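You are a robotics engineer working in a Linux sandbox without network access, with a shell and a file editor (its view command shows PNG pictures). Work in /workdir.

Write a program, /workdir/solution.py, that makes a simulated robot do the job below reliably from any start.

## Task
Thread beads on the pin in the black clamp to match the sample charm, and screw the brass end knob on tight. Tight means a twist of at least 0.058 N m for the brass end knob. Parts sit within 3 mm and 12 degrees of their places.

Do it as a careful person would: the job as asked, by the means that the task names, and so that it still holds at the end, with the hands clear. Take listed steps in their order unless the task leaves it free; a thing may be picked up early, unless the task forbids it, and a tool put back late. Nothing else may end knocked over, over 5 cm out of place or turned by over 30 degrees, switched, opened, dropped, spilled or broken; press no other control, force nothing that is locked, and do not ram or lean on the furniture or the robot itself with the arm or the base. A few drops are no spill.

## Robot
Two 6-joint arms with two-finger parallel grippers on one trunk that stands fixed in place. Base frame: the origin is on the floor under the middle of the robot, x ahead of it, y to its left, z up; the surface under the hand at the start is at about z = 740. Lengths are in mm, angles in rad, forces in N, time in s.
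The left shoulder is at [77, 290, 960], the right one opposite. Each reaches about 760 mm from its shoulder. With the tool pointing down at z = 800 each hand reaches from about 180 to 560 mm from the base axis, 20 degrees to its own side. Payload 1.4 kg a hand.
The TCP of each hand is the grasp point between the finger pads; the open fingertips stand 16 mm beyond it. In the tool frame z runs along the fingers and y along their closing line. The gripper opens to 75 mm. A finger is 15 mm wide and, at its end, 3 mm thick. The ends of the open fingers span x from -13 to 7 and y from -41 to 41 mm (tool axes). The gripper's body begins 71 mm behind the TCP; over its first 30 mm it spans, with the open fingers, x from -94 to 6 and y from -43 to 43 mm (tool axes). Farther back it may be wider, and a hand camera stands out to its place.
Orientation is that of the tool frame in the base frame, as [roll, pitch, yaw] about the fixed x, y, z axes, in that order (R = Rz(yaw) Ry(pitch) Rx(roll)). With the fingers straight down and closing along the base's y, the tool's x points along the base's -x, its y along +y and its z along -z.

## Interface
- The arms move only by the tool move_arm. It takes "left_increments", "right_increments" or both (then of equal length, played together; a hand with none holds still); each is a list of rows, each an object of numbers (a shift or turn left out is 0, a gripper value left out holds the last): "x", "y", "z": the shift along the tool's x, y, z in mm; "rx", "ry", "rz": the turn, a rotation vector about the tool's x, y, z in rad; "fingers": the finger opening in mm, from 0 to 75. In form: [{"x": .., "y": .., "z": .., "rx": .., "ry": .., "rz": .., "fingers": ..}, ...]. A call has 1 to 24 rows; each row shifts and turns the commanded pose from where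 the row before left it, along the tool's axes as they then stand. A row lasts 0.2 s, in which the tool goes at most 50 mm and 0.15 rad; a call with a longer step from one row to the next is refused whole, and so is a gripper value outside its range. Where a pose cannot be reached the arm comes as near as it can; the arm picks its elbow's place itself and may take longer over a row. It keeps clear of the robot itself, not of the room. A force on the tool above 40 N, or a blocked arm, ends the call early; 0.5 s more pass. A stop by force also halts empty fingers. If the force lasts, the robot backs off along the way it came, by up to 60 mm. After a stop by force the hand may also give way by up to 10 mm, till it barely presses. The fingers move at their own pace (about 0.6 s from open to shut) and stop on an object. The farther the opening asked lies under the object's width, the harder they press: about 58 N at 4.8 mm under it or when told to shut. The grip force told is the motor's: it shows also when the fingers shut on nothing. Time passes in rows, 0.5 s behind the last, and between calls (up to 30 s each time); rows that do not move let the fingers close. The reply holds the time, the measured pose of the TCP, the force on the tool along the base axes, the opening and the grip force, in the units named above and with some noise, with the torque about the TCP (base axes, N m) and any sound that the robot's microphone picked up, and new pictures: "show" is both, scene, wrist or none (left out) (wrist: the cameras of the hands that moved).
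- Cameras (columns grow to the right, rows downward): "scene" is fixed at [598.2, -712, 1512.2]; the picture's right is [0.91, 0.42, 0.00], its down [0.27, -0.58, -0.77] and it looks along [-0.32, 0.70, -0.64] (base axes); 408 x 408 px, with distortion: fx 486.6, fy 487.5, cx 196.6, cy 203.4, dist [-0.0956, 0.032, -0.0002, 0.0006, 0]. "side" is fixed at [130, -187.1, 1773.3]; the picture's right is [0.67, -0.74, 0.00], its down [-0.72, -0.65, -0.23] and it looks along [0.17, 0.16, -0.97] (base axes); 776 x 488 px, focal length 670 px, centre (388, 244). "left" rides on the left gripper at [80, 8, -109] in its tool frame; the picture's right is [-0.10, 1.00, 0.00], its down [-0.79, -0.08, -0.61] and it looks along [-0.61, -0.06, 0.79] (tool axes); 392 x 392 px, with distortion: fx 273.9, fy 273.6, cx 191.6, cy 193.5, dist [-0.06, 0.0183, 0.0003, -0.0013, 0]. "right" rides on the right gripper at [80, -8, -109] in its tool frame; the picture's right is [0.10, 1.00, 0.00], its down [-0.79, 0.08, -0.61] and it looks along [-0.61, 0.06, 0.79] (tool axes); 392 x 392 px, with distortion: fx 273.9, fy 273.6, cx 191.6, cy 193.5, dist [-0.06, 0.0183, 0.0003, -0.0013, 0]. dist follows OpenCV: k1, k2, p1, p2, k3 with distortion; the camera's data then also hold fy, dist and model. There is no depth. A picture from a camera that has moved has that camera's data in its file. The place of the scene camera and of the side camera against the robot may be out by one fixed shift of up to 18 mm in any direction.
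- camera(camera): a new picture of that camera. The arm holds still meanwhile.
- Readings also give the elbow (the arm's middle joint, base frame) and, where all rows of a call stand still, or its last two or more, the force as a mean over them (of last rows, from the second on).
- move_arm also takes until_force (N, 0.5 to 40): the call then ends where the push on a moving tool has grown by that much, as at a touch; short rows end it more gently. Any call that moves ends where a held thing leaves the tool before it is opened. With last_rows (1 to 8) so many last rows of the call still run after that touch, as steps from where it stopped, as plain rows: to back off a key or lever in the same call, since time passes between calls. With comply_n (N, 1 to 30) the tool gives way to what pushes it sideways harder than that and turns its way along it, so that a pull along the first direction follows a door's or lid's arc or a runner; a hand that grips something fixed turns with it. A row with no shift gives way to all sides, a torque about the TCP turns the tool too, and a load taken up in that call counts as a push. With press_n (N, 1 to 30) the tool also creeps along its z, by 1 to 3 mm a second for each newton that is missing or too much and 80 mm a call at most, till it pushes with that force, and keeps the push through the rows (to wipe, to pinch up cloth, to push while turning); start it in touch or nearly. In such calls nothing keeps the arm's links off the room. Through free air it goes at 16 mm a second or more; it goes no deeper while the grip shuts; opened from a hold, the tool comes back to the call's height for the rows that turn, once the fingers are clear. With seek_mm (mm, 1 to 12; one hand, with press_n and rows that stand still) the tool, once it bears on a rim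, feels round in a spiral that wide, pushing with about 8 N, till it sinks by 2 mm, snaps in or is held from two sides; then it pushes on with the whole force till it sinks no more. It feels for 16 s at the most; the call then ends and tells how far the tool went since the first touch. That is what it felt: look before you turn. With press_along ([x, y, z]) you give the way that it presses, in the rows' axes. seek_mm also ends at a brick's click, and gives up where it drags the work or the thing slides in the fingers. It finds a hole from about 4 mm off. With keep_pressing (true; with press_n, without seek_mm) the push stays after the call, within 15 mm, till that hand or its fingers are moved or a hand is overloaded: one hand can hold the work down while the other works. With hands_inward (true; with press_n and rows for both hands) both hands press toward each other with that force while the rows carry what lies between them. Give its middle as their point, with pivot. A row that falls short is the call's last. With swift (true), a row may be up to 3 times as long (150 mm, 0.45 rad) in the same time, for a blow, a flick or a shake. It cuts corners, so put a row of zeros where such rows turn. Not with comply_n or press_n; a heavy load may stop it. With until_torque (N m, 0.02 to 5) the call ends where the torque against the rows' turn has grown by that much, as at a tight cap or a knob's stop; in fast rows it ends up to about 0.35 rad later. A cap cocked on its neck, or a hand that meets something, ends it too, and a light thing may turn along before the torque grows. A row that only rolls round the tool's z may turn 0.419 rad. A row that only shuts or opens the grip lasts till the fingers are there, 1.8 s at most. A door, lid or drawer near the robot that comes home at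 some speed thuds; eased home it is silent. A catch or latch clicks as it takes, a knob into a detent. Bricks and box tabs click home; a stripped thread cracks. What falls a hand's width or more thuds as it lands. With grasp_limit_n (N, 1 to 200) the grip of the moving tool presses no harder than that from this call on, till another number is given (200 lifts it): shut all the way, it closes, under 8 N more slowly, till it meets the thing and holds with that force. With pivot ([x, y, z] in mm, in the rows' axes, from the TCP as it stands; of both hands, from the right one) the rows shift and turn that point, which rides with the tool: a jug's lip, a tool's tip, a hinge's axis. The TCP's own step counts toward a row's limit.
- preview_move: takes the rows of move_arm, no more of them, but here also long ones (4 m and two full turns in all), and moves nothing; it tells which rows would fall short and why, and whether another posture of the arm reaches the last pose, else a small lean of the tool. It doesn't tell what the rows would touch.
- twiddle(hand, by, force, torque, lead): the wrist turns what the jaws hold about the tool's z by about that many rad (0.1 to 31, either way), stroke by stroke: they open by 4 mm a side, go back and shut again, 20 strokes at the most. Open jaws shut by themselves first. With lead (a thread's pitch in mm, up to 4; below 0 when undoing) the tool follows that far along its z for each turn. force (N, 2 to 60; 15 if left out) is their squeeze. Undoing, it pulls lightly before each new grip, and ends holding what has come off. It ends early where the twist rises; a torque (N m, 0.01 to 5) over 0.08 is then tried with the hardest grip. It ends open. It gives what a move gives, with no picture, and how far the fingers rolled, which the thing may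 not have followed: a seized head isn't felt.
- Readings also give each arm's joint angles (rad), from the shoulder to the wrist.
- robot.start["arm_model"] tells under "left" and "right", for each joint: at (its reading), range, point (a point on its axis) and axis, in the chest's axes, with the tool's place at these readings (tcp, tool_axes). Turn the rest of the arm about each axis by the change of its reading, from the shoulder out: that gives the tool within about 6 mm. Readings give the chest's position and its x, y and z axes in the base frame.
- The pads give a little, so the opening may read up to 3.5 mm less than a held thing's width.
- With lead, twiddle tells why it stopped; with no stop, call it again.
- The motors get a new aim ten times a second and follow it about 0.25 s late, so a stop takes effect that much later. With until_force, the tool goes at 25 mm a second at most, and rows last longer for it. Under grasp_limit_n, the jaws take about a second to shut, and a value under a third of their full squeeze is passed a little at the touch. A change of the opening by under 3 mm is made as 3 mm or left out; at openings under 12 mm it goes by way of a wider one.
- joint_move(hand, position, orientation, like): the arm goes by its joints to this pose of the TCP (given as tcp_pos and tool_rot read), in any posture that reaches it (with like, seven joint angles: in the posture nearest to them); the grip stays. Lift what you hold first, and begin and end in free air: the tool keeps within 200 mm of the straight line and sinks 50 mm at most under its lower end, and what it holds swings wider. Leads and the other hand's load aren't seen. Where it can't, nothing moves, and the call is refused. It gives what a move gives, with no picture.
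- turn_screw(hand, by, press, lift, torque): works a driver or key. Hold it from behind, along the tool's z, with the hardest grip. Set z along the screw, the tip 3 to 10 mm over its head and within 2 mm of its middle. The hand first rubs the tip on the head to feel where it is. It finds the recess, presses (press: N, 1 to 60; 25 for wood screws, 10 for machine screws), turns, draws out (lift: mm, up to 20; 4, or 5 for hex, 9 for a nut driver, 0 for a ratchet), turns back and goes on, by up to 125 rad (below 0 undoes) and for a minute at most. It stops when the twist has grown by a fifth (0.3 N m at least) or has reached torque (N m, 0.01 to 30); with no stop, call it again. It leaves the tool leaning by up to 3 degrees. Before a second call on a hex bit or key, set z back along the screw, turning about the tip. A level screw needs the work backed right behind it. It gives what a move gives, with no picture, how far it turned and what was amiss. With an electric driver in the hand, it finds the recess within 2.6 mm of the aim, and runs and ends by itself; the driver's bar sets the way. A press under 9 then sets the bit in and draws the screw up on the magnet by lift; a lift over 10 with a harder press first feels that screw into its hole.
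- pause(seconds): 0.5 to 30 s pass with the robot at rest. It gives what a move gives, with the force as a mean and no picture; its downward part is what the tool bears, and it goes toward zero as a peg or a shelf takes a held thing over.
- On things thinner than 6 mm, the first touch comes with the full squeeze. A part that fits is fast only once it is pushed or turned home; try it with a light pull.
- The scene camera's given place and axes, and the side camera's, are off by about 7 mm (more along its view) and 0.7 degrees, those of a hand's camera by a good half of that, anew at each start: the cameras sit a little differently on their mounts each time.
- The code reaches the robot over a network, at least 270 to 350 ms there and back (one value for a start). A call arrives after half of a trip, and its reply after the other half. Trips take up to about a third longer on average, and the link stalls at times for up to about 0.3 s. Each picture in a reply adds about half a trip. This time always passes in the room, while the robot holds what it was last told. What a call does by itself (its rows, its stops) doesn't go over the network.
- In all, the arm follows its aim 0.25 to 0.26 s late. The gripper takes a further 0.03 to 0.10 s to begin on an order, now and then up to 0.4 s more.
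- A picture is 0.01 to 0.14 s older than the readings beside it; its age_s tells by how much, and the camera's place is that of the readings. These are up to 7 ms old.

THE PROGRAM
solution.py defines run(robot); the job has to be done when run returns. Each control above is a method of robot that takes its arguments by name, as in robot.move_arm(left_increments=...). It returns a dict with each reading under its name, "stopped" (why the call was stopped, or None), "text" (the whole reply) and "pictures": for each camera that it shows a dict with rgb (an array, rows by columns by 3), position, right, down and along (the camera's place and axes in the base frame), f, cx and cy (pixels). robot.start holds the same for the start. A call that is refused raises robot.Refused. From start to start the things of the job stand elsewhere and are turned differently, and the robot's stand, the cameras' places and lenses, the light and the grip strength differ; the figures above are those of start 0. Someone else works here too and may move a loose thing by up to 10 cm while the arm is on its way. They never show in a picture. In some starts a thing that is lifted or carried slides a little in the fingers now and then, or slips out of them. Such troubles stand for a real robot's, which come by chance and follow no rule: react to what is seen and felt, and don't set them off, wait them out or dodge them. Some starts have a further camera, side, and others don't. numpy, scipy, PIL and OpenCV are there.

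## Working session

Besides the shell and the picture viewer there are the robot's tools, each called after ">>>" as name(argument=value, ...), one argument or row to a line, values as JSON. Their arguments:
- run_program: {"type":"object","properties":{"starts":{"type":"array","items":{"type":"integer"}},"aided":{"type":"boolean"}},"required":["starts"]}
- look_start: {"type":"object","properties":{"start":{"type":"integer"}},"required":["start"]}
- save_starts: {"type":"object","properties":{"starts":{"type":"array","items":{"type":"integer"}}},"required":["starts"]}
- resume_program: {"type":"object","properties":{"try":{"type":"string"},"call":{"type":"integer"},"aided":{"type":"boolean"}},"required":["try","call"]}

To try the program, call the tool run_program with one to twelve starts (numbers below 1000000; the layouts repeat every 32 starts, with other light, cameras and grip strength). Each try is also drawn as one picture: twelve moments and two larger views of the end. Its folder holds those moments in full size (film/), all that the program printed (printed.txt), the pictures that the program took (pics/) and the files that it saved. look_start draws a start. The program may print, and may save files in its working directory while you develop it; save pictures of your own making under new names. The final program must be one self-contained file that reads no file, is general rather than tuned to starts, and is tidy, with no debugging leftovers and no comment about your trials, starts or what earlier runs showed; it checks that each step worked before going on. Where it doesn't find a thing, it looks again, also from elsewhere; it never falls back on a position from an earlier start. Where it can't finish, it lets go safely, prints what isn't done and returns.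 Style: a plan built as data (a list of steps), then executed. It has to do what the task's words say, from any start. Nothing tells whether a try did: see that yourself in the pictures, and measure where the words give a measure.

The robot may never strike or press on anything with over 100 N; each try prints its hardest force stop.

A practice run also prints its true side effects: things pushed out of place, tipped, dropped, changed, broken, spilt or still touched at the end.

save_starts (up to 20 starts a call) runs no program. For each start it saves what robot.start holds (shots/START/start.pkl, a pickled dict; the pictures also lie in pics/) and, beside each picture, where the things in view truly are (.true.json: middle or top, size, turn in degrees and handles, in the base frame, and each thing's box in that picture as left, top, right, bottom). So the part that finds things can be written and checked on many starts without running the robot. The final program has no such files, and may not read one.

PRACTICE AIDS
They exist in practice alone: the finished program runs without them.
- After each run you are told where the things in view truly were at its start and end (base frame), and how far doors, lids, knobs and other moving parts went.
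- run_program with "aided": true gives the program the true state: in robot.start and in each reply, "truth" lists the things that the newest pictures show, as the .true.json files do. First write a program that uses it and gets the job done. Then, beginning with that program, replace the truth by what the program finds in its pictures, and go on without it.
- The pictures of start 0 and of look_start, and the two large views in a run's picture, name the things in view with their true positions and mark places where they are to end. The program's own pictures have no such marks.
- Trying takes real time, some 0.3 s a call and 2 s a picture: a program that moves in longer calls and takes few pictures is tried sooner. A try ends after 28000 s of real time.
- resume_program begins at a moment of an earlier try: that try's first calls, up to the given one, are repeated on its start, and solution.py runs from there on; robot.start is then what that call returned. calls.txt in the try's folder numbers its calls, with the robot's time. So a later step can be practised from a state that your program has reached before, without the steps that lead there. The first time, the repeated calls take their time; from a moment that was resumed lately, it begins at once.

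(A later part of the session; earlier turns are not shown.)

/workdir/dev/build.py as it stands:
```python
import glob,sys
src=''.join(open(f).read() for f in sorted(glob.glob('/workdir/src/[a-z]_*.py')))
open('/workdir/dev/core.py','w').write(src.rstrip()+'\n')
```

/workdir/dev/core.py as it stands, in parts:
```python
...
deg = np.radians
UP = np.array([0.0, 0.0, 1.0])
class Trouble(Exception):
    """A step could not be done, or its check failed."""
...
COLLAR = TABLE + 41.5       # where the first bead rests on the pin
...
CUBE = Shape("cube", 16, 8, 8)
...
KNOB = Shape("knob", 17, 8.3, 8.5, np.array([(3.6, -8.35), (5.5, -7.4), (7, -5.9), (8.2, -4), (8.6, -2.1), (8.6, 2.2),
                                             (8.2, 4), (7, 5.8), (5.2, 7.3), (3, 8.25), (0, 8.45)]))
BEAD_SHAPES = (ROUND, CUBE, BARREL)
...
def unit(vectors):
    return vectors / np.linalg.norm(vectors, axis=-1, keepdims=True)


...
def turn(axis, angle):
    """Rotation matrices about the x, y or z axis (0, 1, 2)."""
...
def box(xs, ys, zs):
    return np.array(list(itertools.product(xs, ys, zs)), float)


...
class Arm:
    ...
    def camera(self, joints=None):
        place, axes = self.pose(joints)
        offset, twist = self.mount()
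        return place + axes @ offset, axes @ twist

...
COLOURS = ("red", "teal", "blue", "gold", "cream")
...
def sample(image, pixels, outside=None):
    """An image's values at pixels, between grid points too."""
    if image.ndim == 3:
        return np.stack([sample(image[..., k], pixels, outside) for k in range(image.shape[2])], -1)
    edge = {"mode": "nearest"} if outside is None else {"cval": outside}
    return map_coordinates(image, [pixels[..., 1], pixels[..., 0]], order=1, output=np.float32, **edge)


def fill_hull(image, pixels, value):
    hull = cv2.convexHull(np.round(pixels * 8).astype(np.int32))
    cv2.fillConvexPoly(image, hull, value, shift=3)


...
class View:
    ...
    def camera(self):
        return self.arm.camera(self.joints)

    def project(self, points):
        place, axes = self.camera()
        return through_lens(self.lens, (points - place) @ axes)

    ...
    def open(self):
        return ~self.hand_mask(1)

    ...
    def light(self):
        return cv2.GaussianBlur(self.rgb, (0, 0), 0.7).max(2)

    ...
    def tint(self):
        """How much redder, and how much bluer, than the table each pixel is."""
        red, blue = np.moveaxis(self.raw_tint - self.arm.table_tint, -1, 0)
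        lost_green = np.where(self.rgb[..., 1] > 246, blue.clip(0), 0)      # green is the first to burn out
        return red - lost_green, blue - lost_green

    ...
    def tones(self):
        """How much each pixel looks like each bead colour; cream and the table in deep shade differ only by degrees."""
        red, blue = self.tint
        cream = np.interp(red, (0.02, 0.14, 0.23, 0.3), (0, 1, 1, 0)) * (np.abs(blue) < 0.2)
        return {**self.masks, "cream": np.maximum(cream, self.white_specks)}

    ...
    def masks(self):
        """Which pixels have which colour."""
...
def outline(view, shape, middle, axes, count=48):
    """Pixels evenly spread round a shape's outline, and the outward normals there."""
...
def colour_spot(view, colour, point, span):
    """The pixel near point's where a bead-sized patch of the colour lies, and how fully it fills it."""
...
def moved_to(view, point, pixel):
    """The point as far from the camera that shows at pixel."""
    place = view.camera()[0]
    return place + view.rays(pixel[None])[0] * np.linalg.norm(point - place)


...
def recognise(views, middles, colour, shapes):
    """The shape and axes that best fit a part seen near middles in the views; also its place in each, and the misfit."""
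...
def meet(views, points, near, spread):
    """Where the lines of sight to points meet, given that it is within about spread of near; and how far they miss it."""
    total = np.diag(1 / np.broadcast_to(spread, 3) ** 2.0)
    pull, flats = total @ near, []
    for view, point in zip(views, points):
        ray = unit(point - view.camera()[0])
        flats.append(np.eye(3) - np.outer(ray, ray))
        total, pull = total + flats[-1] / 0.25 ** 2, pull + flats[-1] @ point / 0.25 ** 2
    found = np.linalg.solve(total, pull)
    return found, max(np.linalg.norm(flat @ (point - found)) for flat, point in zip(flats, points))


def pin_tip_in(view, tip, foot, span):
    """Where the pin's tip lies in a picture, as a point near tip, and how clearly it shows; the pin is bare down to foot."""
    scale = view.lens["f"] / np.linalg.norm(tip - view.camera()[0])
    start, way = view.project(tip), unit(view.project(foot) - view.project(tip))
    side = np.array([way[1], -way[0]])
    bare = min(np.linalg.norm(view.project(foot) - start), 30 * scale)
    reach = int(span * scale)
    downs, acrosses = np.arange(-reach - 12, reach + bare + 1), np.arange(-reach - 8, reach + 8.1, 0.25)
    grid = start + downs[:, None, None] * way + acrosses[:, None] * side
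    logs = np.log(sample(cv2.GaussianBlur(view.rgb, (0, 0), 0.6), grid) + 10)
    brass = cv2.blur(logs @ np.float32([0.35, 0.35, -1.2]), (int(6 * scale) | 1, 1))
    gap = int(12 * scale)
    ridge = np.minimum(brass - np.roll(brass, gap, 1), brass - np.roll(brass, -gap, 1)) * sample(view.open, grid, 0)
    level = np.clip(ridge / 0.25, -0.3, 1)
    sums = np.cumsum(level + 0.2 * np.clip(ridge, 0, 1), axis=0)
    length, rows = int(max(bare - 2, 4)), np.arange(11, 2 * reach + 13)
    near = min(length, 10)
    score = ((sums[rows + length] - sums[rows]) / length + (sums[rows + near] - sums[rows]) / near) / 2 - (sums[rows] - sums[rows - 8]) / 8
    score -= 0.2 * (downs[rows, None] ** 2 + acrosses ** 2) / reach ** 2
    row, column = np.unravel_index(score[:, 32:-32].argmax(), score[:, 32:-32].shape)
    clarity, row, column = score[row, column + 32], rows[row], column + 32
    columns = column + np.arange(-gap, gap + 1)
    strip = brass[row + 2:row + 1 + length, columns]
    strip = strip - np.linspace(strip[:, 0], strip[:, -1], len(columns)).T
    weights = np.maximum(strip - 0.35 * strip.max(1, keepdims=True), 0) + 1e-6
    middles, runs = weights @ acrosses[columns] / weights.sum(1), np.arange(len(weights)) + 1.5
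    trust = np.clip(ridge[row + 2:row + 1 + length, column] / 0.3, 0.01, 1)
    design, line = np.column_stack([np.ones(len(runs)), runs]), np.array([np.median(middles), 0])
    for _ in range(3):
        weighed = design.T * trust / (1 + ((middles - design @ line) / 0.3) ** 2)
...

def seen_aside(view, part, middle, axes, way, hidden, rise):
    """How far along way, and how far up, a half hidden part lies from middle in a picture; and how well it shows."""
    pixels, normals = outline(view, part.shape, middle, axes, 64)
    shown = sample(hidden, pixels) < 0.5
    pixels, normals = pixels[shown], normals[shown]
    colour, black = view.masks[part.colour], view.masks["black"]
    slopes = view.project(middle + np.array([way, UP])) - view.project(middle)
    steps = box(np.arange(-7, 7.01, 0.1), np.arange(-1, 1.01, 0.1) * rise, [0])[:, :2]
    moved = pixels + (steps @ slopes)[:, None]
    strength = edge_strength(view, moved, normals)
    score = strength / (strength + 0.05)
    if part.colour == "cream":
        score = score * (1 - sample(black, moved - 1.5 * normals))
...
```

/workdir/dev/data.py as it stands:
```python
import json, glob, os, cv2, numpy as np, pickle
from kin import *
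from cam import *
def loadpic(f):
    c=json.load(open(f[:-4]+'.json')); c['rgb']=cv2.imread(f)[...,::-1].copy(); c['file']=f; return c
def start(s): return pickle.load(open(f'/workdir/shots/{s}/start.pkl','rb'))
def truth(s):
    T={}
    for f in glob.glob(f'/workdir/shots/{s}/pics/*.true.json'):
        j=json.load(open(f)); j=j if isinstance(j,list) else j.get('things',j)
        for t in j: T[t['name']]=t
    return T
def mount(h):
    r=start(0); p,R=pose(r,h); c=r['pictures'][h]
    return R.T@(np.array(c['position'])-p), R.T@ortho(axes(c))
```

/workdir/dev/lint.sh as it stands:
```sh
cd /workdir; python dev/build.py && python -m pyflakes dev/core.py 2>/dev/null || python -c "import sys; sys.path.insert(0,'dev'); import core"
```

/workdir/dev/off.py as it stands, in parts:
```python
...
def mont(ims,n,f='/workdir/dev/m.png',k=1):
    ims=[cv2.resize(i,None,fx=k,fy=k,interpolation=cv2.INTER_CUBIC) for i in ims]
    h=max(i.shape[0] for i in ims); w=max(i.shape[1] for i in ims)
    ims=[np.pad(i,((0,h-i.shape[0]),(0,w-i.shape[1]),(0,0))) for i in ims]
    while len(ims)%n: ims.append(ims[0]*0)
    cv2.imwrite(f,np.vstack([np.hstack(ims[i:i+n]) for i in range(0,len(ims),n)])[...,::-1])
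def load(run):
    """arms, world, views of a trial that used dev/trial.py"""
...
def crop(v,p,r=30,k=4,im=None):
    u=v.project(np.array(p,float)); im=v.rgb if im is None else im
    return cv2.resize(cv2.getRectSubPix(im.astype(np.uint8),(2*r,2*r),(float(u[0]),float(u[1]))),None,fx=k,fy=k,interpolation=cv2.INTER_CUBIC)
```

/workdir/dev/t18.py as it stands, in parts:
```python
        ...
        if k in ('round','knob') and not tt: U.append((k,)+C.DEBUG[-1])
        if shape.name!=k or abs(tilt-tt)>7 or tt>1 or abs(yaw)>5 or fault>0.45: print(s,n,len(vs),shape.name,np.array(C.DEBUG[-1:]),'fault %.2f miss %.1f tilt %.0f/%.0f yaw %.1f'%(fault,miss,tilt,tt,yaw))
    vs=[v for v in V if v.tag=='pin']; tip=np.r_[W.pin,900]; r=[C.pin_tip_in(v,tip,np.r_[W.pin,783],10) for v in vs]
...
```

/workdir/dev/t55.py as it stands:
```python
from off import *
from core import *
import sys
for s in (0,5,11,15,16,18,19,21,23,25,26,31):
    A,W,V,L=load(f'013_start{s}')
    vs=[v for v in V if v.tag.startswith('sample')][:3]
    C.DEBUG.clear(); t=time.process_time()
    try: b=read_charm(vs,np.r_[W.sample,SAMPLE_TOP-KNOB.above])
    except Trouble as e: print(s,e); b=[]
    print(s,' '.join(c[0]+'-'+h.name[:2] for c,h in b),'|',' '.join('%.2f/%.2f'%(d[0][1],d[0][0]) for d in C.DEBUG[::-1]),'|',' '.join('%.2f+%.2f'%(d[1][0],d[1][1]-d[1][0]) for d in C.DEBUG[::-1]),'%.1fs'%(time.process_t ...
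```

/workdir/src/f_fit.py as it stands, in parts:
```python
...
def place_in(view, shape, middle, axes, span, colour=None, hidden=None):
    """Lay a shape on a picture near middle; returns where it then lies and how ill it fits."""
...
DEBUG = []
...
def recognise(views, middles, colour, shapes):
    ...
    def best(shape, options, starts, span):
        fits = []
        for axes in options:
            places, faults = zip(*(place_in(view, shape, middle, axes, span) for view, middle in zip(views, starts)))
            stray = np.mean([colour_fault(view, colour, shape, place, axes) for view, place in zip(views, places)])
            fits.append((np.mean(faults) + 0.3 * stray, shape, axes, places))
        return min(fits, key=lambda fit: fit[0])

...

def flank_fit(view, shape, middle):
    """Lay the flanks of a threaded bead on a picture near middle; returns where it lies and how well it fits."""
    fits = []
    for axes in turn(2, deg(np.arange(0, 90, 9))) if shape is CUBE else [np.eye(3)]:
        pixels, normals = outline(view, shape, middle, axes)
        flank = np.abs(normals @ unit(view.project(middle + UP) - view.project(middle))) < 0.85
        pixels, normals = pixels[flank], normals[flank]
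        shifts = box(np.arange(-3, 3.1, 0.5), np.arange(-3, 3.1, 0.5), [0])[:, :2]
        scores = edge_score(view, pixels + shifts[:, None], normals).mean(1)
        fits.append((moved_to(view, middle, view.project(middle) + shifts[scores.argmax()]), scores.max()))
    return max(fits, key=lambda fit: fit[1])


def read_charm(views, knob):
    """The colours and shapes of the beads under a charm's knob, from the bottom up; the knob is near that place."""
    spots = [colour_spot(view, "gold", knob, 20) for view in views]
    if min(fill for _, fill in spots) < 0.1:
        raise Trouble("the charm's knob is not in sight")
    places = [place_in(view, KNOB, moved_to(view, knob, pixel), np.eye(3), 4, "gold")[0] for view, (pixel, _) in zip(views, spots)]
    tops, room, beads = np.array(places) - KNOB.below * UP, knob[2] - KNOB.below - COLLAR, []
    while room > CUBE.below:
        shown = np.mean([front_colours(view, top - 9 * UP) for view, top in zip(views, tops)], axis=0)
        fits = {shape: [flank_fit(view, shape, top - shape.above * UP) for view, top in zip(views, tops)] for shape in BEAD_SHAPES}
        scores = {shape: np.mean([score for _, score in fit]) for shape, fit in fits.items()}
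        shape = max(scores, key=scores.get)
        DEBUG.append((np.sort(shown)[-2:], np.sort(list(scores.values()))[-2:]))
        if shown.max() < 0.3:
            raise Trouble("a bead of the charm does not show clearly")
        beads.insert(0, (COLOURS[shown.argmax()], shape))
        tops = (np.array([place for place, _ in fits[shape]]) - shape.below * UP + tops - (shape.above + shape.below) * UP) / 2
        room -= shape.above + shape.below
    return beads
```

```bash
cd /workdir && python - <<'E'
p='/workdir/src/f_fit.py'; s=open(p).read()
a=s.index('def flank_fit'); b=s.index('def read_charm')
s=s[:a]+'''def flank_fit(view, shape, middle, colour):
    """Lay the flanks of a threaded bead on a picture near middle; returns where it lies and how ill it fits."""
    hidden = np.zeros(view.light.shape, np.uint8)
    fill_hull(hidden, view.project(middle + box((-30, 30), (-4.5, 4.5), [0])[:, :2] @ [UP, unit(np.cross(UP, middle - view.camera()[0]))]), 1)
    spins = turn(2, deg(np.arange(0, 90, 9))) if shape is CUBE else [np.eye(3)]
    return min((place_in(view, shape, middle, axes, 3, colour, hidden) for axes in spins), key=lambda fit: fit[1])


'''+s[b:]
s=s.replace('''        fits = {shape: [flank_fit(view, shape, top - shape.above * UP) for view, top in zip(views, tops)] for shape in BEAD_SHAPES}
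        scores = {shape: np.mean([score for _, score in fit]) for shape, fit in fits.items()}
        shape = max(scores, key=scores.get)
        DEBUG.append((np.sort(shown)[-2:], np.sort(list(scores.values()))[-2:]))
        if shown.max() < 0.3:
            raise Trouble("a bead of the charm does not show clearly")
        beads.insert(0, (COLOURS[shown.argmax()], shape))
''','''        colour = COLOURS[shown.argmax()]
        fits = {shape: [flank_fit(view, shape, top - shape.above * UP, colour) for view, top in zip(views, tops)]
                for shape in BEAD_SHAPES}
        faults = {shape: np.mean([fault for _, fault in fit]) for shape, fit in fits.items()}
        shape = min(faults, key=faults.get)
        DEBUG.append((np.sort(shown)[-2:], np.sort(list(faults.values()))[:2]))
        if shown.max() < 0.15:
            raise Trouble("a bead of the charm does not show clearly")
        beads.insert(0, (colour, shape))
''')
open(p,'w').write(s)
E
sh dev/lint.sh; cd dev; timeout 500 python t55.py
```

```text
0 r-ro c-cu t-ba g-ro b-cu c-ro | 1.00/0.00 0.74/0.00 1.00/0.00 1.00/0.00 1.00/0.00 0.90/0.00 | 0.11+0.11 0.19+0.11 0.05+0.20 0.13+0.14 0.16+0.21 0.13+0.18 0.7s
5 r-ro c-cu t-ba g-ro b-cu c-ro | 1.00/0.00 0.88/0.00 1.00/0.00 1.00/0.00 1.00/0.00 0.98/0.00 | 0.10+0.12 0.18+0.18 0.06+0.17 0.12+0.15 0.13+0.22 0.17+0.12 0.7s
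11 r-ro c-cu t-ba g-ro b-cu c-ro | 1.00/0.00 0.79/0.00 1.00/0.00 1.00/0.00 1.00/0.00 0.94/0.00 | 0.11+0.08 0.17+0.16 0.06+0.20 0.11+0.17 0.13+0.23 0.16+0.15 0.7s
15 r-ro c-cu t-ba g-ro b-cu c-ro | 1.00/0.00 0.79/0.00 1.00/0.00 1.00/0.00 1.00/0.00 0.88/0.00 | 0.12+0.11 0.20+0.15 0.05+0.20 0.12+0.17 0.11+0.29 0.19+0.13 0.8s
16 r-ro c-cu t-ba g-ro b-cu c-ro | 1.00/0.00 0.75/0.00 1.00/0.00 1.00/0.00 1.00/0.00 0.93/0.00 | 0.11+0.11 0.19+0.18 0.08+0.19 0.11+0.21 0.14+0.30 0.17+0.16 0.7s
18 r-ro c-cu t-ba g-ro b-cu c-ro | 1.00/0.00 0.80/0.00 1.00/0.00 1.00/0.00 1.00/0.00 0.88/0.00 | 0.11+0.08 0.17+0.14 0.05+0.20 0.10+0.17 0.10+0.16 0.17+0.11 0.8s
19 r-ro c-cu t-ba g-ro b-cu c-ro | 1.00/0.00 0.92/0.00 1.00/0.00 1.00/0.00 1.00/0.00 0.96/0.00 | 0.12+0.08 0.21+0.11 0.06+0.20 0.14+0.15 0.14+0.29 0.15+0.17 0.7s
21 r-ro c-cu t-ba g-ro b-cu c-ro | 1.00/0.00 0.85/0.00 1.00/0.00 1.00/0.00 1.00/0.00 0.94/0.00 | 0.14+0.06 0.17+0.20 0.06+0.19 0.15+0.13 0.14+0.21 0.15+0.16 0.8s
23 r-ro c-cu t-ba g-ro b-cu c-ro | 1.00/0.00 0.31/0.00 1.00/0.00 1.00/0.00 1.00/0.00 0.44/0.00 | 0.11+0.13 0.26+0.15 0.05+0.21 0.13+0.18 0.14+0.36 0.20+0.13 0.8s
25 r-ro c-cu t-ba g-ro b-cu c-ro | 1.00/0.00 0.75/0.00 1.00/0.00 1.00/0.00 1.00/0.00 0.89/0.00 | 0.12+0.09 0.16+0.13 0.06+0.20 0.12+0.15 0.15+0.19 0.16+0.12 0.8s
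26 r-ro c-cu t-ba g-ro b-cu c-ro | 1.00/0.00 0.81/0.00 1.00/0.00 1.00/0.00 1.00/0.00 0.83/0.00 | 0.09+0.14 0.18+0.20 0.06+0.23 0.12+0.21 0.11+0.32 0.16+0.15 0.8s
31 r-ro c-cu t-ba g-ro b-cu c-ro | 1.00/0.00 0.80/0.00 1.00/0.00 1.00/0.00 1.00/0.00 0.91/0.00 | 0.13+0.12 0.20+0.16 0.07+0.19 0.11+0.19 0.11+0.32 0.14+0.20 0.8s
```

```bash
cd /workdir/dev && cat > t56.py <<'E'
from off import *
from core import *
ims=[]
for s in (23,19):
  A,W,V,L=load(f'013_start{s}')
  for v in [v for v in V if v.tag.startswith('sample')][:3]:
    c=np.r_[W.sample,845]; ims.append(crop(v,c,85,2))
    ims.append(crop(v,c,85,2,np.dstack([v.tones['cream']*255,v.masks['table']*120,v.masks['cream']*255])))
    for z in (811,885):
        u=colour_spot(v,'cream',np.r_[W.sample,z],10)[0].astype(int); sl=np.s_[u[1]-3:u[1]+4,u[0]-3:u[0]+4]
        print(s,v.arm.name,z,np.median(v.tint[0][sl]),np.median(v.tint[1][sl]),np.median(v.rgb[sl].reshape(-1,3),0),v.arm.table_tint)
A,W,V,L=load('013_start31'); n='cream round bead'; off=np.r_[W.pin-L['truth']['charm pin']['centre'][:2],0]
for v in [v for v in V if v.tag==n]:
    c=L['truth'][n]['centre']+off; im=v.rgb.copy(); u,f=colour_spot(v,'cream',c,14); cv2.circle(im,tuple(u.astype(int)),2,(255,0,0),-1); print(f)
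    ims.append(crop(v,c,42,4,im)); ims.append(crop(v,c,42,4,np.dstack([v.tones['cream']*255,v.masks['table']*120,v.masks['cream']*255])))
mont(ims,6,k=0.8)
E
timeout 200 python t56.py
```

```text
23 left 811 -0.052136395 0.0 [253. 255. 254.] [-0.05 -0.1 ]
23 left 885 -0.048089 0.0 [255. 255. 255.] [-0.05 -0.1 ]
23 left 811 -0.024864648 0.0 [255. 255. 242.] [-0.05 -0.1 ]
23 left 885 0.06376313 -0.03666977 [241. 237. 207.] [-0.05 -0.1 ]
23 left 811 0.0052953027 0.0 [254. 254. 230.] [-0.05 -0.1 ]
23 left 885 0.09505652 -0.0845838 [155. 148. 122.] [-0.05 -0.1 ]
19 left 811 0.12845099 -0.10219768 [180. 173. 144.] [-0.09 -0.08]
19 left 885 0.14369166 -0.08673766 [183. 173. 145.] [-0.09 -0.08]
19 left 811 0.120466344 -0.03411916 [205. 200. 176.] [-0.09 -0.08]
19 left 885 0.1376239 -0.054148704 [185. 176. 153.] [-0.09 -0.08]
19 left 811 0.12274753 -0.04931882 [201. 194. 170.] [-0.09 -0.08]
19 left 885 0.13998234 -0.067818195 [164. 156. 134.] [-0.09 -0.08]
0.3988320403890581
0.5003419642542972
0.5029887255653765
```

View /workdir/dev/m.png

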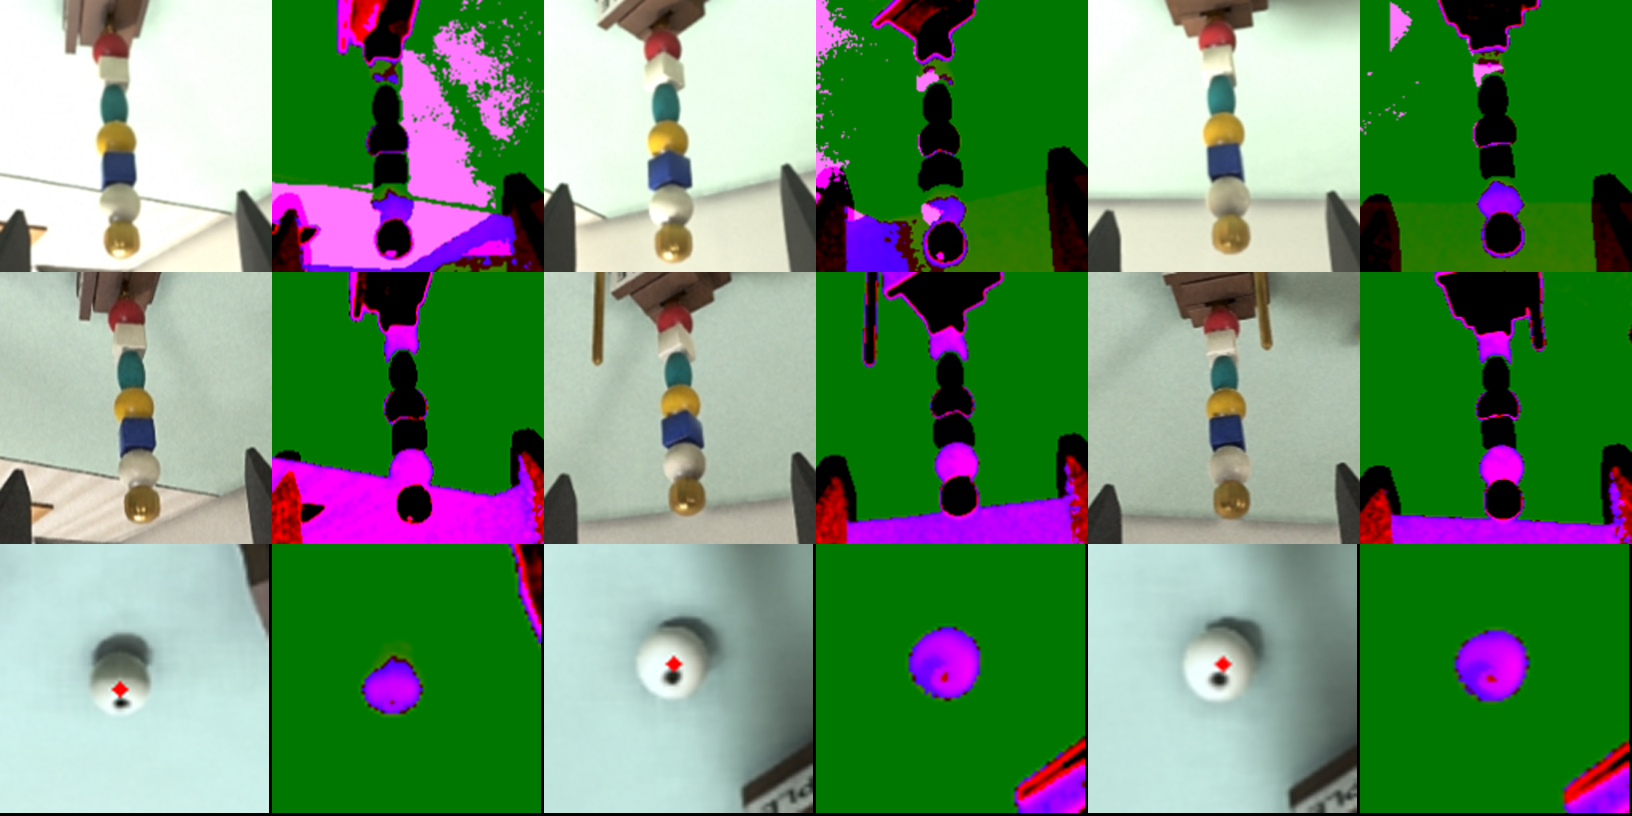

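```bash
cd /workdir && python - <<'E'
p='/workdir/src/f_fit.py'; s=open(p).read()
s=s.replace("places, faults = zip(*(place_in(view, shape, middle, axes, span) for view, middle in zip(views, starts)))","places, faults = zip(*(place_in(view, shape, middle, axes, span, colour) for view, middle in zip(views, starts)))")
s=s.replace('''        colour = COLOURS[shown.argmax()]
''','''        colour = COLOURS[shown.argmax()] if shown.max() > 0.4 else "cream"      # which may burn out to white
''')
s=s.replace('''        if shown.max() < 0.15:
''','''        if faults[shape] > 0.4:
''')
open(p,'w').write(s)
E
sh dev/lint.sh; cd dev; sed -i 's/or fault>0.45:/or fault>0.3 or miss>2:/' t18.py; timeout 500 python t18.py
```

```text
5 brass end knob 3 knob [[59.94  6.08]] fault 0.11 miss 0.4 tilt 60/83 yaw 0.0
11 cream cube bead 3 cube [[3.52 0.8 ]] fault 0.35 miss 3.4 tilt 0/0 yaw 1.0
11 yellow round bead 3 round [[77.19  7.84]] fault 0.09 miss 0.9 tilt 77/74 yaw 0.0
15 red round bead 3 round [[74.6  11.56]] fault 0.09 miss 0.6 tilt 75/74 yaw 0.0
16 red round bead 3 round [[70.95  8.07]] fault 0.10 miss 0.9 tilt 71/74 yaw 0.0
16 blue cube bead 3 cube [[1.5 0.3]] fault 0.20 miss 6.8 tilt 0/0 yaw 0.0
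18 brass end knob 3 knob [[139.5    6.56]] fault 0.09 miss 1.2 tilt 41/45 yaw 0.0
21 red round bead 3 round [[46.78  7.6 ]] fault 0.10 miss 0.5 tilt 47/43 yaw 0.0
23 red round bead 3 round [[40.9   7.16]] fault 0.10 miss 0.9 tilt 41/41 yaw 0.0
25 teal barrel bead 3 barrel [[0. 0.]] fault 0.13 miss 0.5 tilt 86/84 yaw 0.0
26 brass end knob 3 knob [[87.39  4.43]] fault 0.08 miss 0.8 tilt 87/87 yaw 0.0
31 cream cube bead 3 cube [[1.5  0.45]] fault 0.36 miss 7.9 tilt 0/0 yaw 0.0
31 yellow round bead 3 round [[73.2  15.83]] fault 0.08 miss 0.7 tilt 73/74 yaw 0.0
round [[ 0.06  0.07  0.1   0.22  0.26]
 [ 0.    0.22  0.63  1.06  1.85]
 [-2.25  0.97  6.02  8.72 11.19]
 [-3.05  0.    0.    0.    3.78]
 [ 0.    0.    0.    0.    0.  ]
 [ 0.3   0.65  0.68  0.85  0.89]]
cube [[ 0.12  0.13  0.2   0.26  0.36]
 [ 0.13  0.22  0.56  1.22  7.88]
 [ 0.66  2.6   5.4   8.65 12.81]
 [ 0.    0.    0.    0.    0.  ]
 [-1.    0.    0.    2.    2.  ]
 [ 0.49  0.64  0.78  0.8   0.81]]
barrel [[ 0.07  0.08  0.11  0.14  0.15]
 [ 0.01  0.23  0.54  1.    1.48]
 [-3.77  0.79  6.27  9.01 10.11]
 [ 0.    0.    0.    0.    2.02]
 [ 0.    0.    0.    0.    0.  ]
 [ 0.21  0.6   0.62  0.64  0.79]]
knob [[  0.08   0.09   0.1    0.14   0.23]
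 [  0.17   0.23   0.78   1.19   1.54]
 [  1.12   2.84   4.96   6.94   7.77]
 [-23.06  -4.05   0.     0.     0.39]
 [  0.     0.     0.     0.     0.  ]
 [  0.66   0.68   0.72   0.83   0.86]]
[('knob', 9, 0.4), ('knob', 10, 0.6), ('round', 8, 0.4)]
```

```bash
cd /workdir/dev && cat > t57.py <<'E'
from off import *
from core import *
ims=[]
for s,n in ((11,'cream cube bead'),(16,'blue cube bead'),(31,'cream cube bead'),(5,'brass end knob')):
    A,W,V,L=load(f'013_start{s}'); off=np.r_[W.pin-L['truth']['charm pin']['centre'][:2],0]
    vs=[v for v in V if v.tag==n]; c=vs[-1].meta['truth'][n]['centre']+off; col={'brass':'gold'}.get(n.split()[0],n.split()[0])
    sp=[colour_spot(v,col,c,14) for v in vs]; ms=[moved_to(v,c,p) for v,(p,f) in zip(vs,sp)]
    shape,axes,ms,fault=recognise(vs,ms,col,BEAD_SHAPES+(KNOB,)*(col=='gold'))
    for v,m,(u,f) in zip(vs,ms,sp):
        im=crop(v,c,40,5); o=v.project(c)
        for p in outline(v,shape,m,axes)[0]: cv2.circle(im,tuple(((p-o+40)*5).astype(int)),1,(255,0,255),-1)
        cv2.circle(im,tuple(((u-o+40)*5).astype(int)),3,(255,0,0),-1); ims.append(im); print(s,n,'%.2f'%f,v.meta['truth'][n]['centre'],np.linalg.norm(v.camera()[0]-c).round())
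mont(ims,6,k=0.66)
E
timeout 200 python t57.py
```

```text
11 cream cube bead 0.27 [298.0, 73.0, 748.0] 211.0
11 cream cube bead 0.58 [298.0, 73.0, 748.0] 171.0
11 cream cube bead 0.64 [298.0, 73.0, 748.0] 193.0
16 blue cube bead 0.56 [589.0, 207.0, 748.0] 212.0
16 blue cube bead 0.67 [589.0, 207.0, 748.0] 227.0
16 blue cube bead 0.67 [589.0, 207.0, 748.0] 252.0
31 cream cube bead 0.24 [262.0, -11.0, 748.0] 332.0
31 cream cube bead 0.66 [262.0, -11.0, 748.0] 172.0
31 cream cube bead 0.66 [262.0, -11.0, 748.0] 189.0
5 brass end knob 0.75 [429.0, -98.0, 748.0] 169.0
5 brass end knob 0.73 [429.0, -98.0, 748.0] 207.0
5 brass end knob 0.72 [429.0, -98.0, 748.0] 206.0
```

View /workdir/dev/m.png

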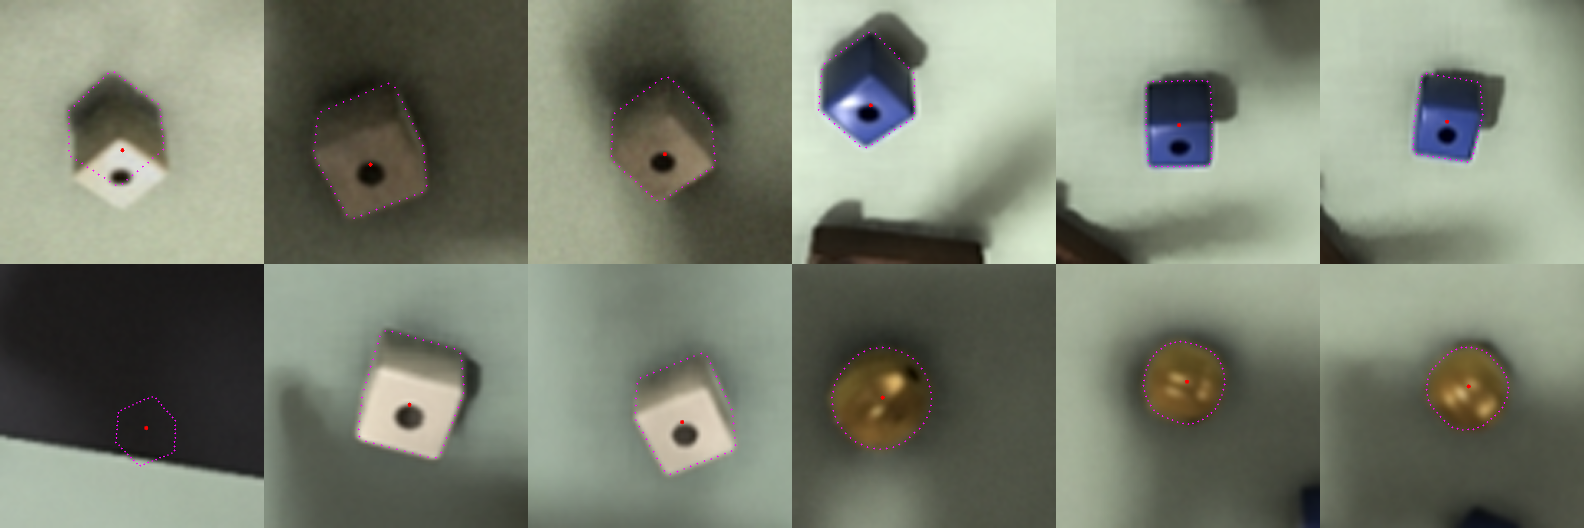

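```bash
cd /workdir && python - <<'E'
p='/workdir/src/f_fit.py'; s=open(p).read()
# meet returns the miss of each line
s=s.replace('''    """Where the lines of sight to points meet, given that it is within about spread of near; and how far they miss it."""''','''    """Where the lines of sight to points meet, given that it is within about spread of near; and how far each misses it."""''')
s=s.replace("    return found, max(np.linalg.norm(flat @ (point - found)) for flat, point in zip(flats, points))","    return found, np.array([np.linalg.norm(flat @ (point - found)) for flat, point in zip(flats, points)])")
s=s.replace('''def pin_tip_in(view, tip, foot, span):''','''def brass_ridge(view, grid, scale):
    """For rows of pixels a quarter apart across the pin: how brassy each is, and how much more so than both its sides."""
    logs = np.log(sample(cv2.GaussianBlur(view.rgb, (0, 0), 0.6), grid) + 10)
    brass = cv2.blur(logs @ np.float32([0.35, 0.35, -1.2]), (int(6 * scale) | 1, 1))
    gap = int(12 * scale)
    return brass, np.minimum(brass - np.roll(brass, gap, 1), brass - np.roll(brass, -gap, 1)) * sample(view.open, grid, 0)


def bare_pin(view, middle):
    """How clearly a picture shows the bare pin round about middle."""
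    scale = view.lens["f"] / np.linalg.norm(middle - view.camera()[0])
    line = view.project(middle + np.arange(-4, 3)[:, None] * UP)
    side = unit(line[-1] - line[0])[::-1] * (1, -1)
    ridge = brass_ridge(view, line[:, None] + np.arange(-10 * scale, 10 * scale, 0.25)[:, None] * side, scale)[1]
    return np.clip(ridge / 0.3, -1, 1)[:, int(12 * scale):-int(12 * scale)].mean(0).max()


def pin_tip_in(view, tip, foot, span):''')
s=s.replace('''    logs = np.log(sample(cv2.GaussianBlur(view.rgb, (0, 0), 0.6), grid) + 10)
    brass = cv2.blur(logs @ np.float32([0.35, 0.35, -1.2]), (int(6 * scale) | 1, 1))
    gap = int(12 * scale)
    ridge = np.minimum(brass - np.roll(brass, gap, 1), brass - np.roll(brass, -gap, 1)) * sample(view.open, grid, 0)
    level''','''    brass, ridge = brass_ridge(view, grid, scale)
    level''')
s=s.replace("    columns = column + np.arange(-gap, gap + 1)","    columns = column + np.arange(-int(12 * scale), int(12 * scale) + 1)")
s=s.replace("clarity\n\n\n\ndef seen_aside","clarity\n\n\ndef seen_aside")
open(p,'w').write(s)
E
sh dev/lint.sh; cd dev; cat > t58.py <<'E'
from off import *
from core import *
NAMES=['red round bead','cream cube bead','teal barrel bead','yellow round bead','blue cube bead','cream round bead']
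H=[19,16,22,19,16,19]; ims=[]
for run in ('017_start3','017_start12','017_start20','016_start10','016_start20','015_start13'):
    try: A,W,V,L=load(run)
    except Exception as e: print(run,e); continue
    top=COLLAR; out=[]
    for i,n in enumerate(NAMES):
        vs=[v for v in V if v.tag=='thread '+n and v.opening==75 and np.linalg.norm(v.camera()[0][:2]-W.pin)<215]
        if not vs: break
        v=[v for v in V if v.tag=='thread '+n][-1]
        if v is not vs[-1]: break
        out.append('%.2f/%.2f'%(bare_pin(v,np.r_[W.pin,top+H[i]/2]),bare_pin(v,np.r_[W.pin,top+H[i]+H[i+1]/2]) if i<5 else 9))
        im=v.rgb.copy(); cv2.circle(im,tuple(v.project(np.r_[W.pin,top+H[i]/2]).astype(int)),1,(255,0,255),-1)
        ims.append(crop(v,np.r_[W.pin,top+H[i]/2],50,2,im)); top+=H[i]
    print(run,out)
mont(ims,8)
E
timeout 200 python t58.py
```

```text
017_start3 ['0.17/1.00', '0.04/1.00', '0.33/1.00', '0.45/1.00', '-0.10/1.00', '0.02/9.00']
017_start12 ['0.09/1.00', '-0.01/1.00', '0.53/1.00', '0.30/1.00', '-0.10/1.00']
017_start20 ['0.04/1.00', '0.05/1.00', '0.22/1.00', '0.27/1.00', '-0.08/1.00', '0.06/9.00']
016_start10 'pin'
016_start20 'pin'
015_start13 []
```

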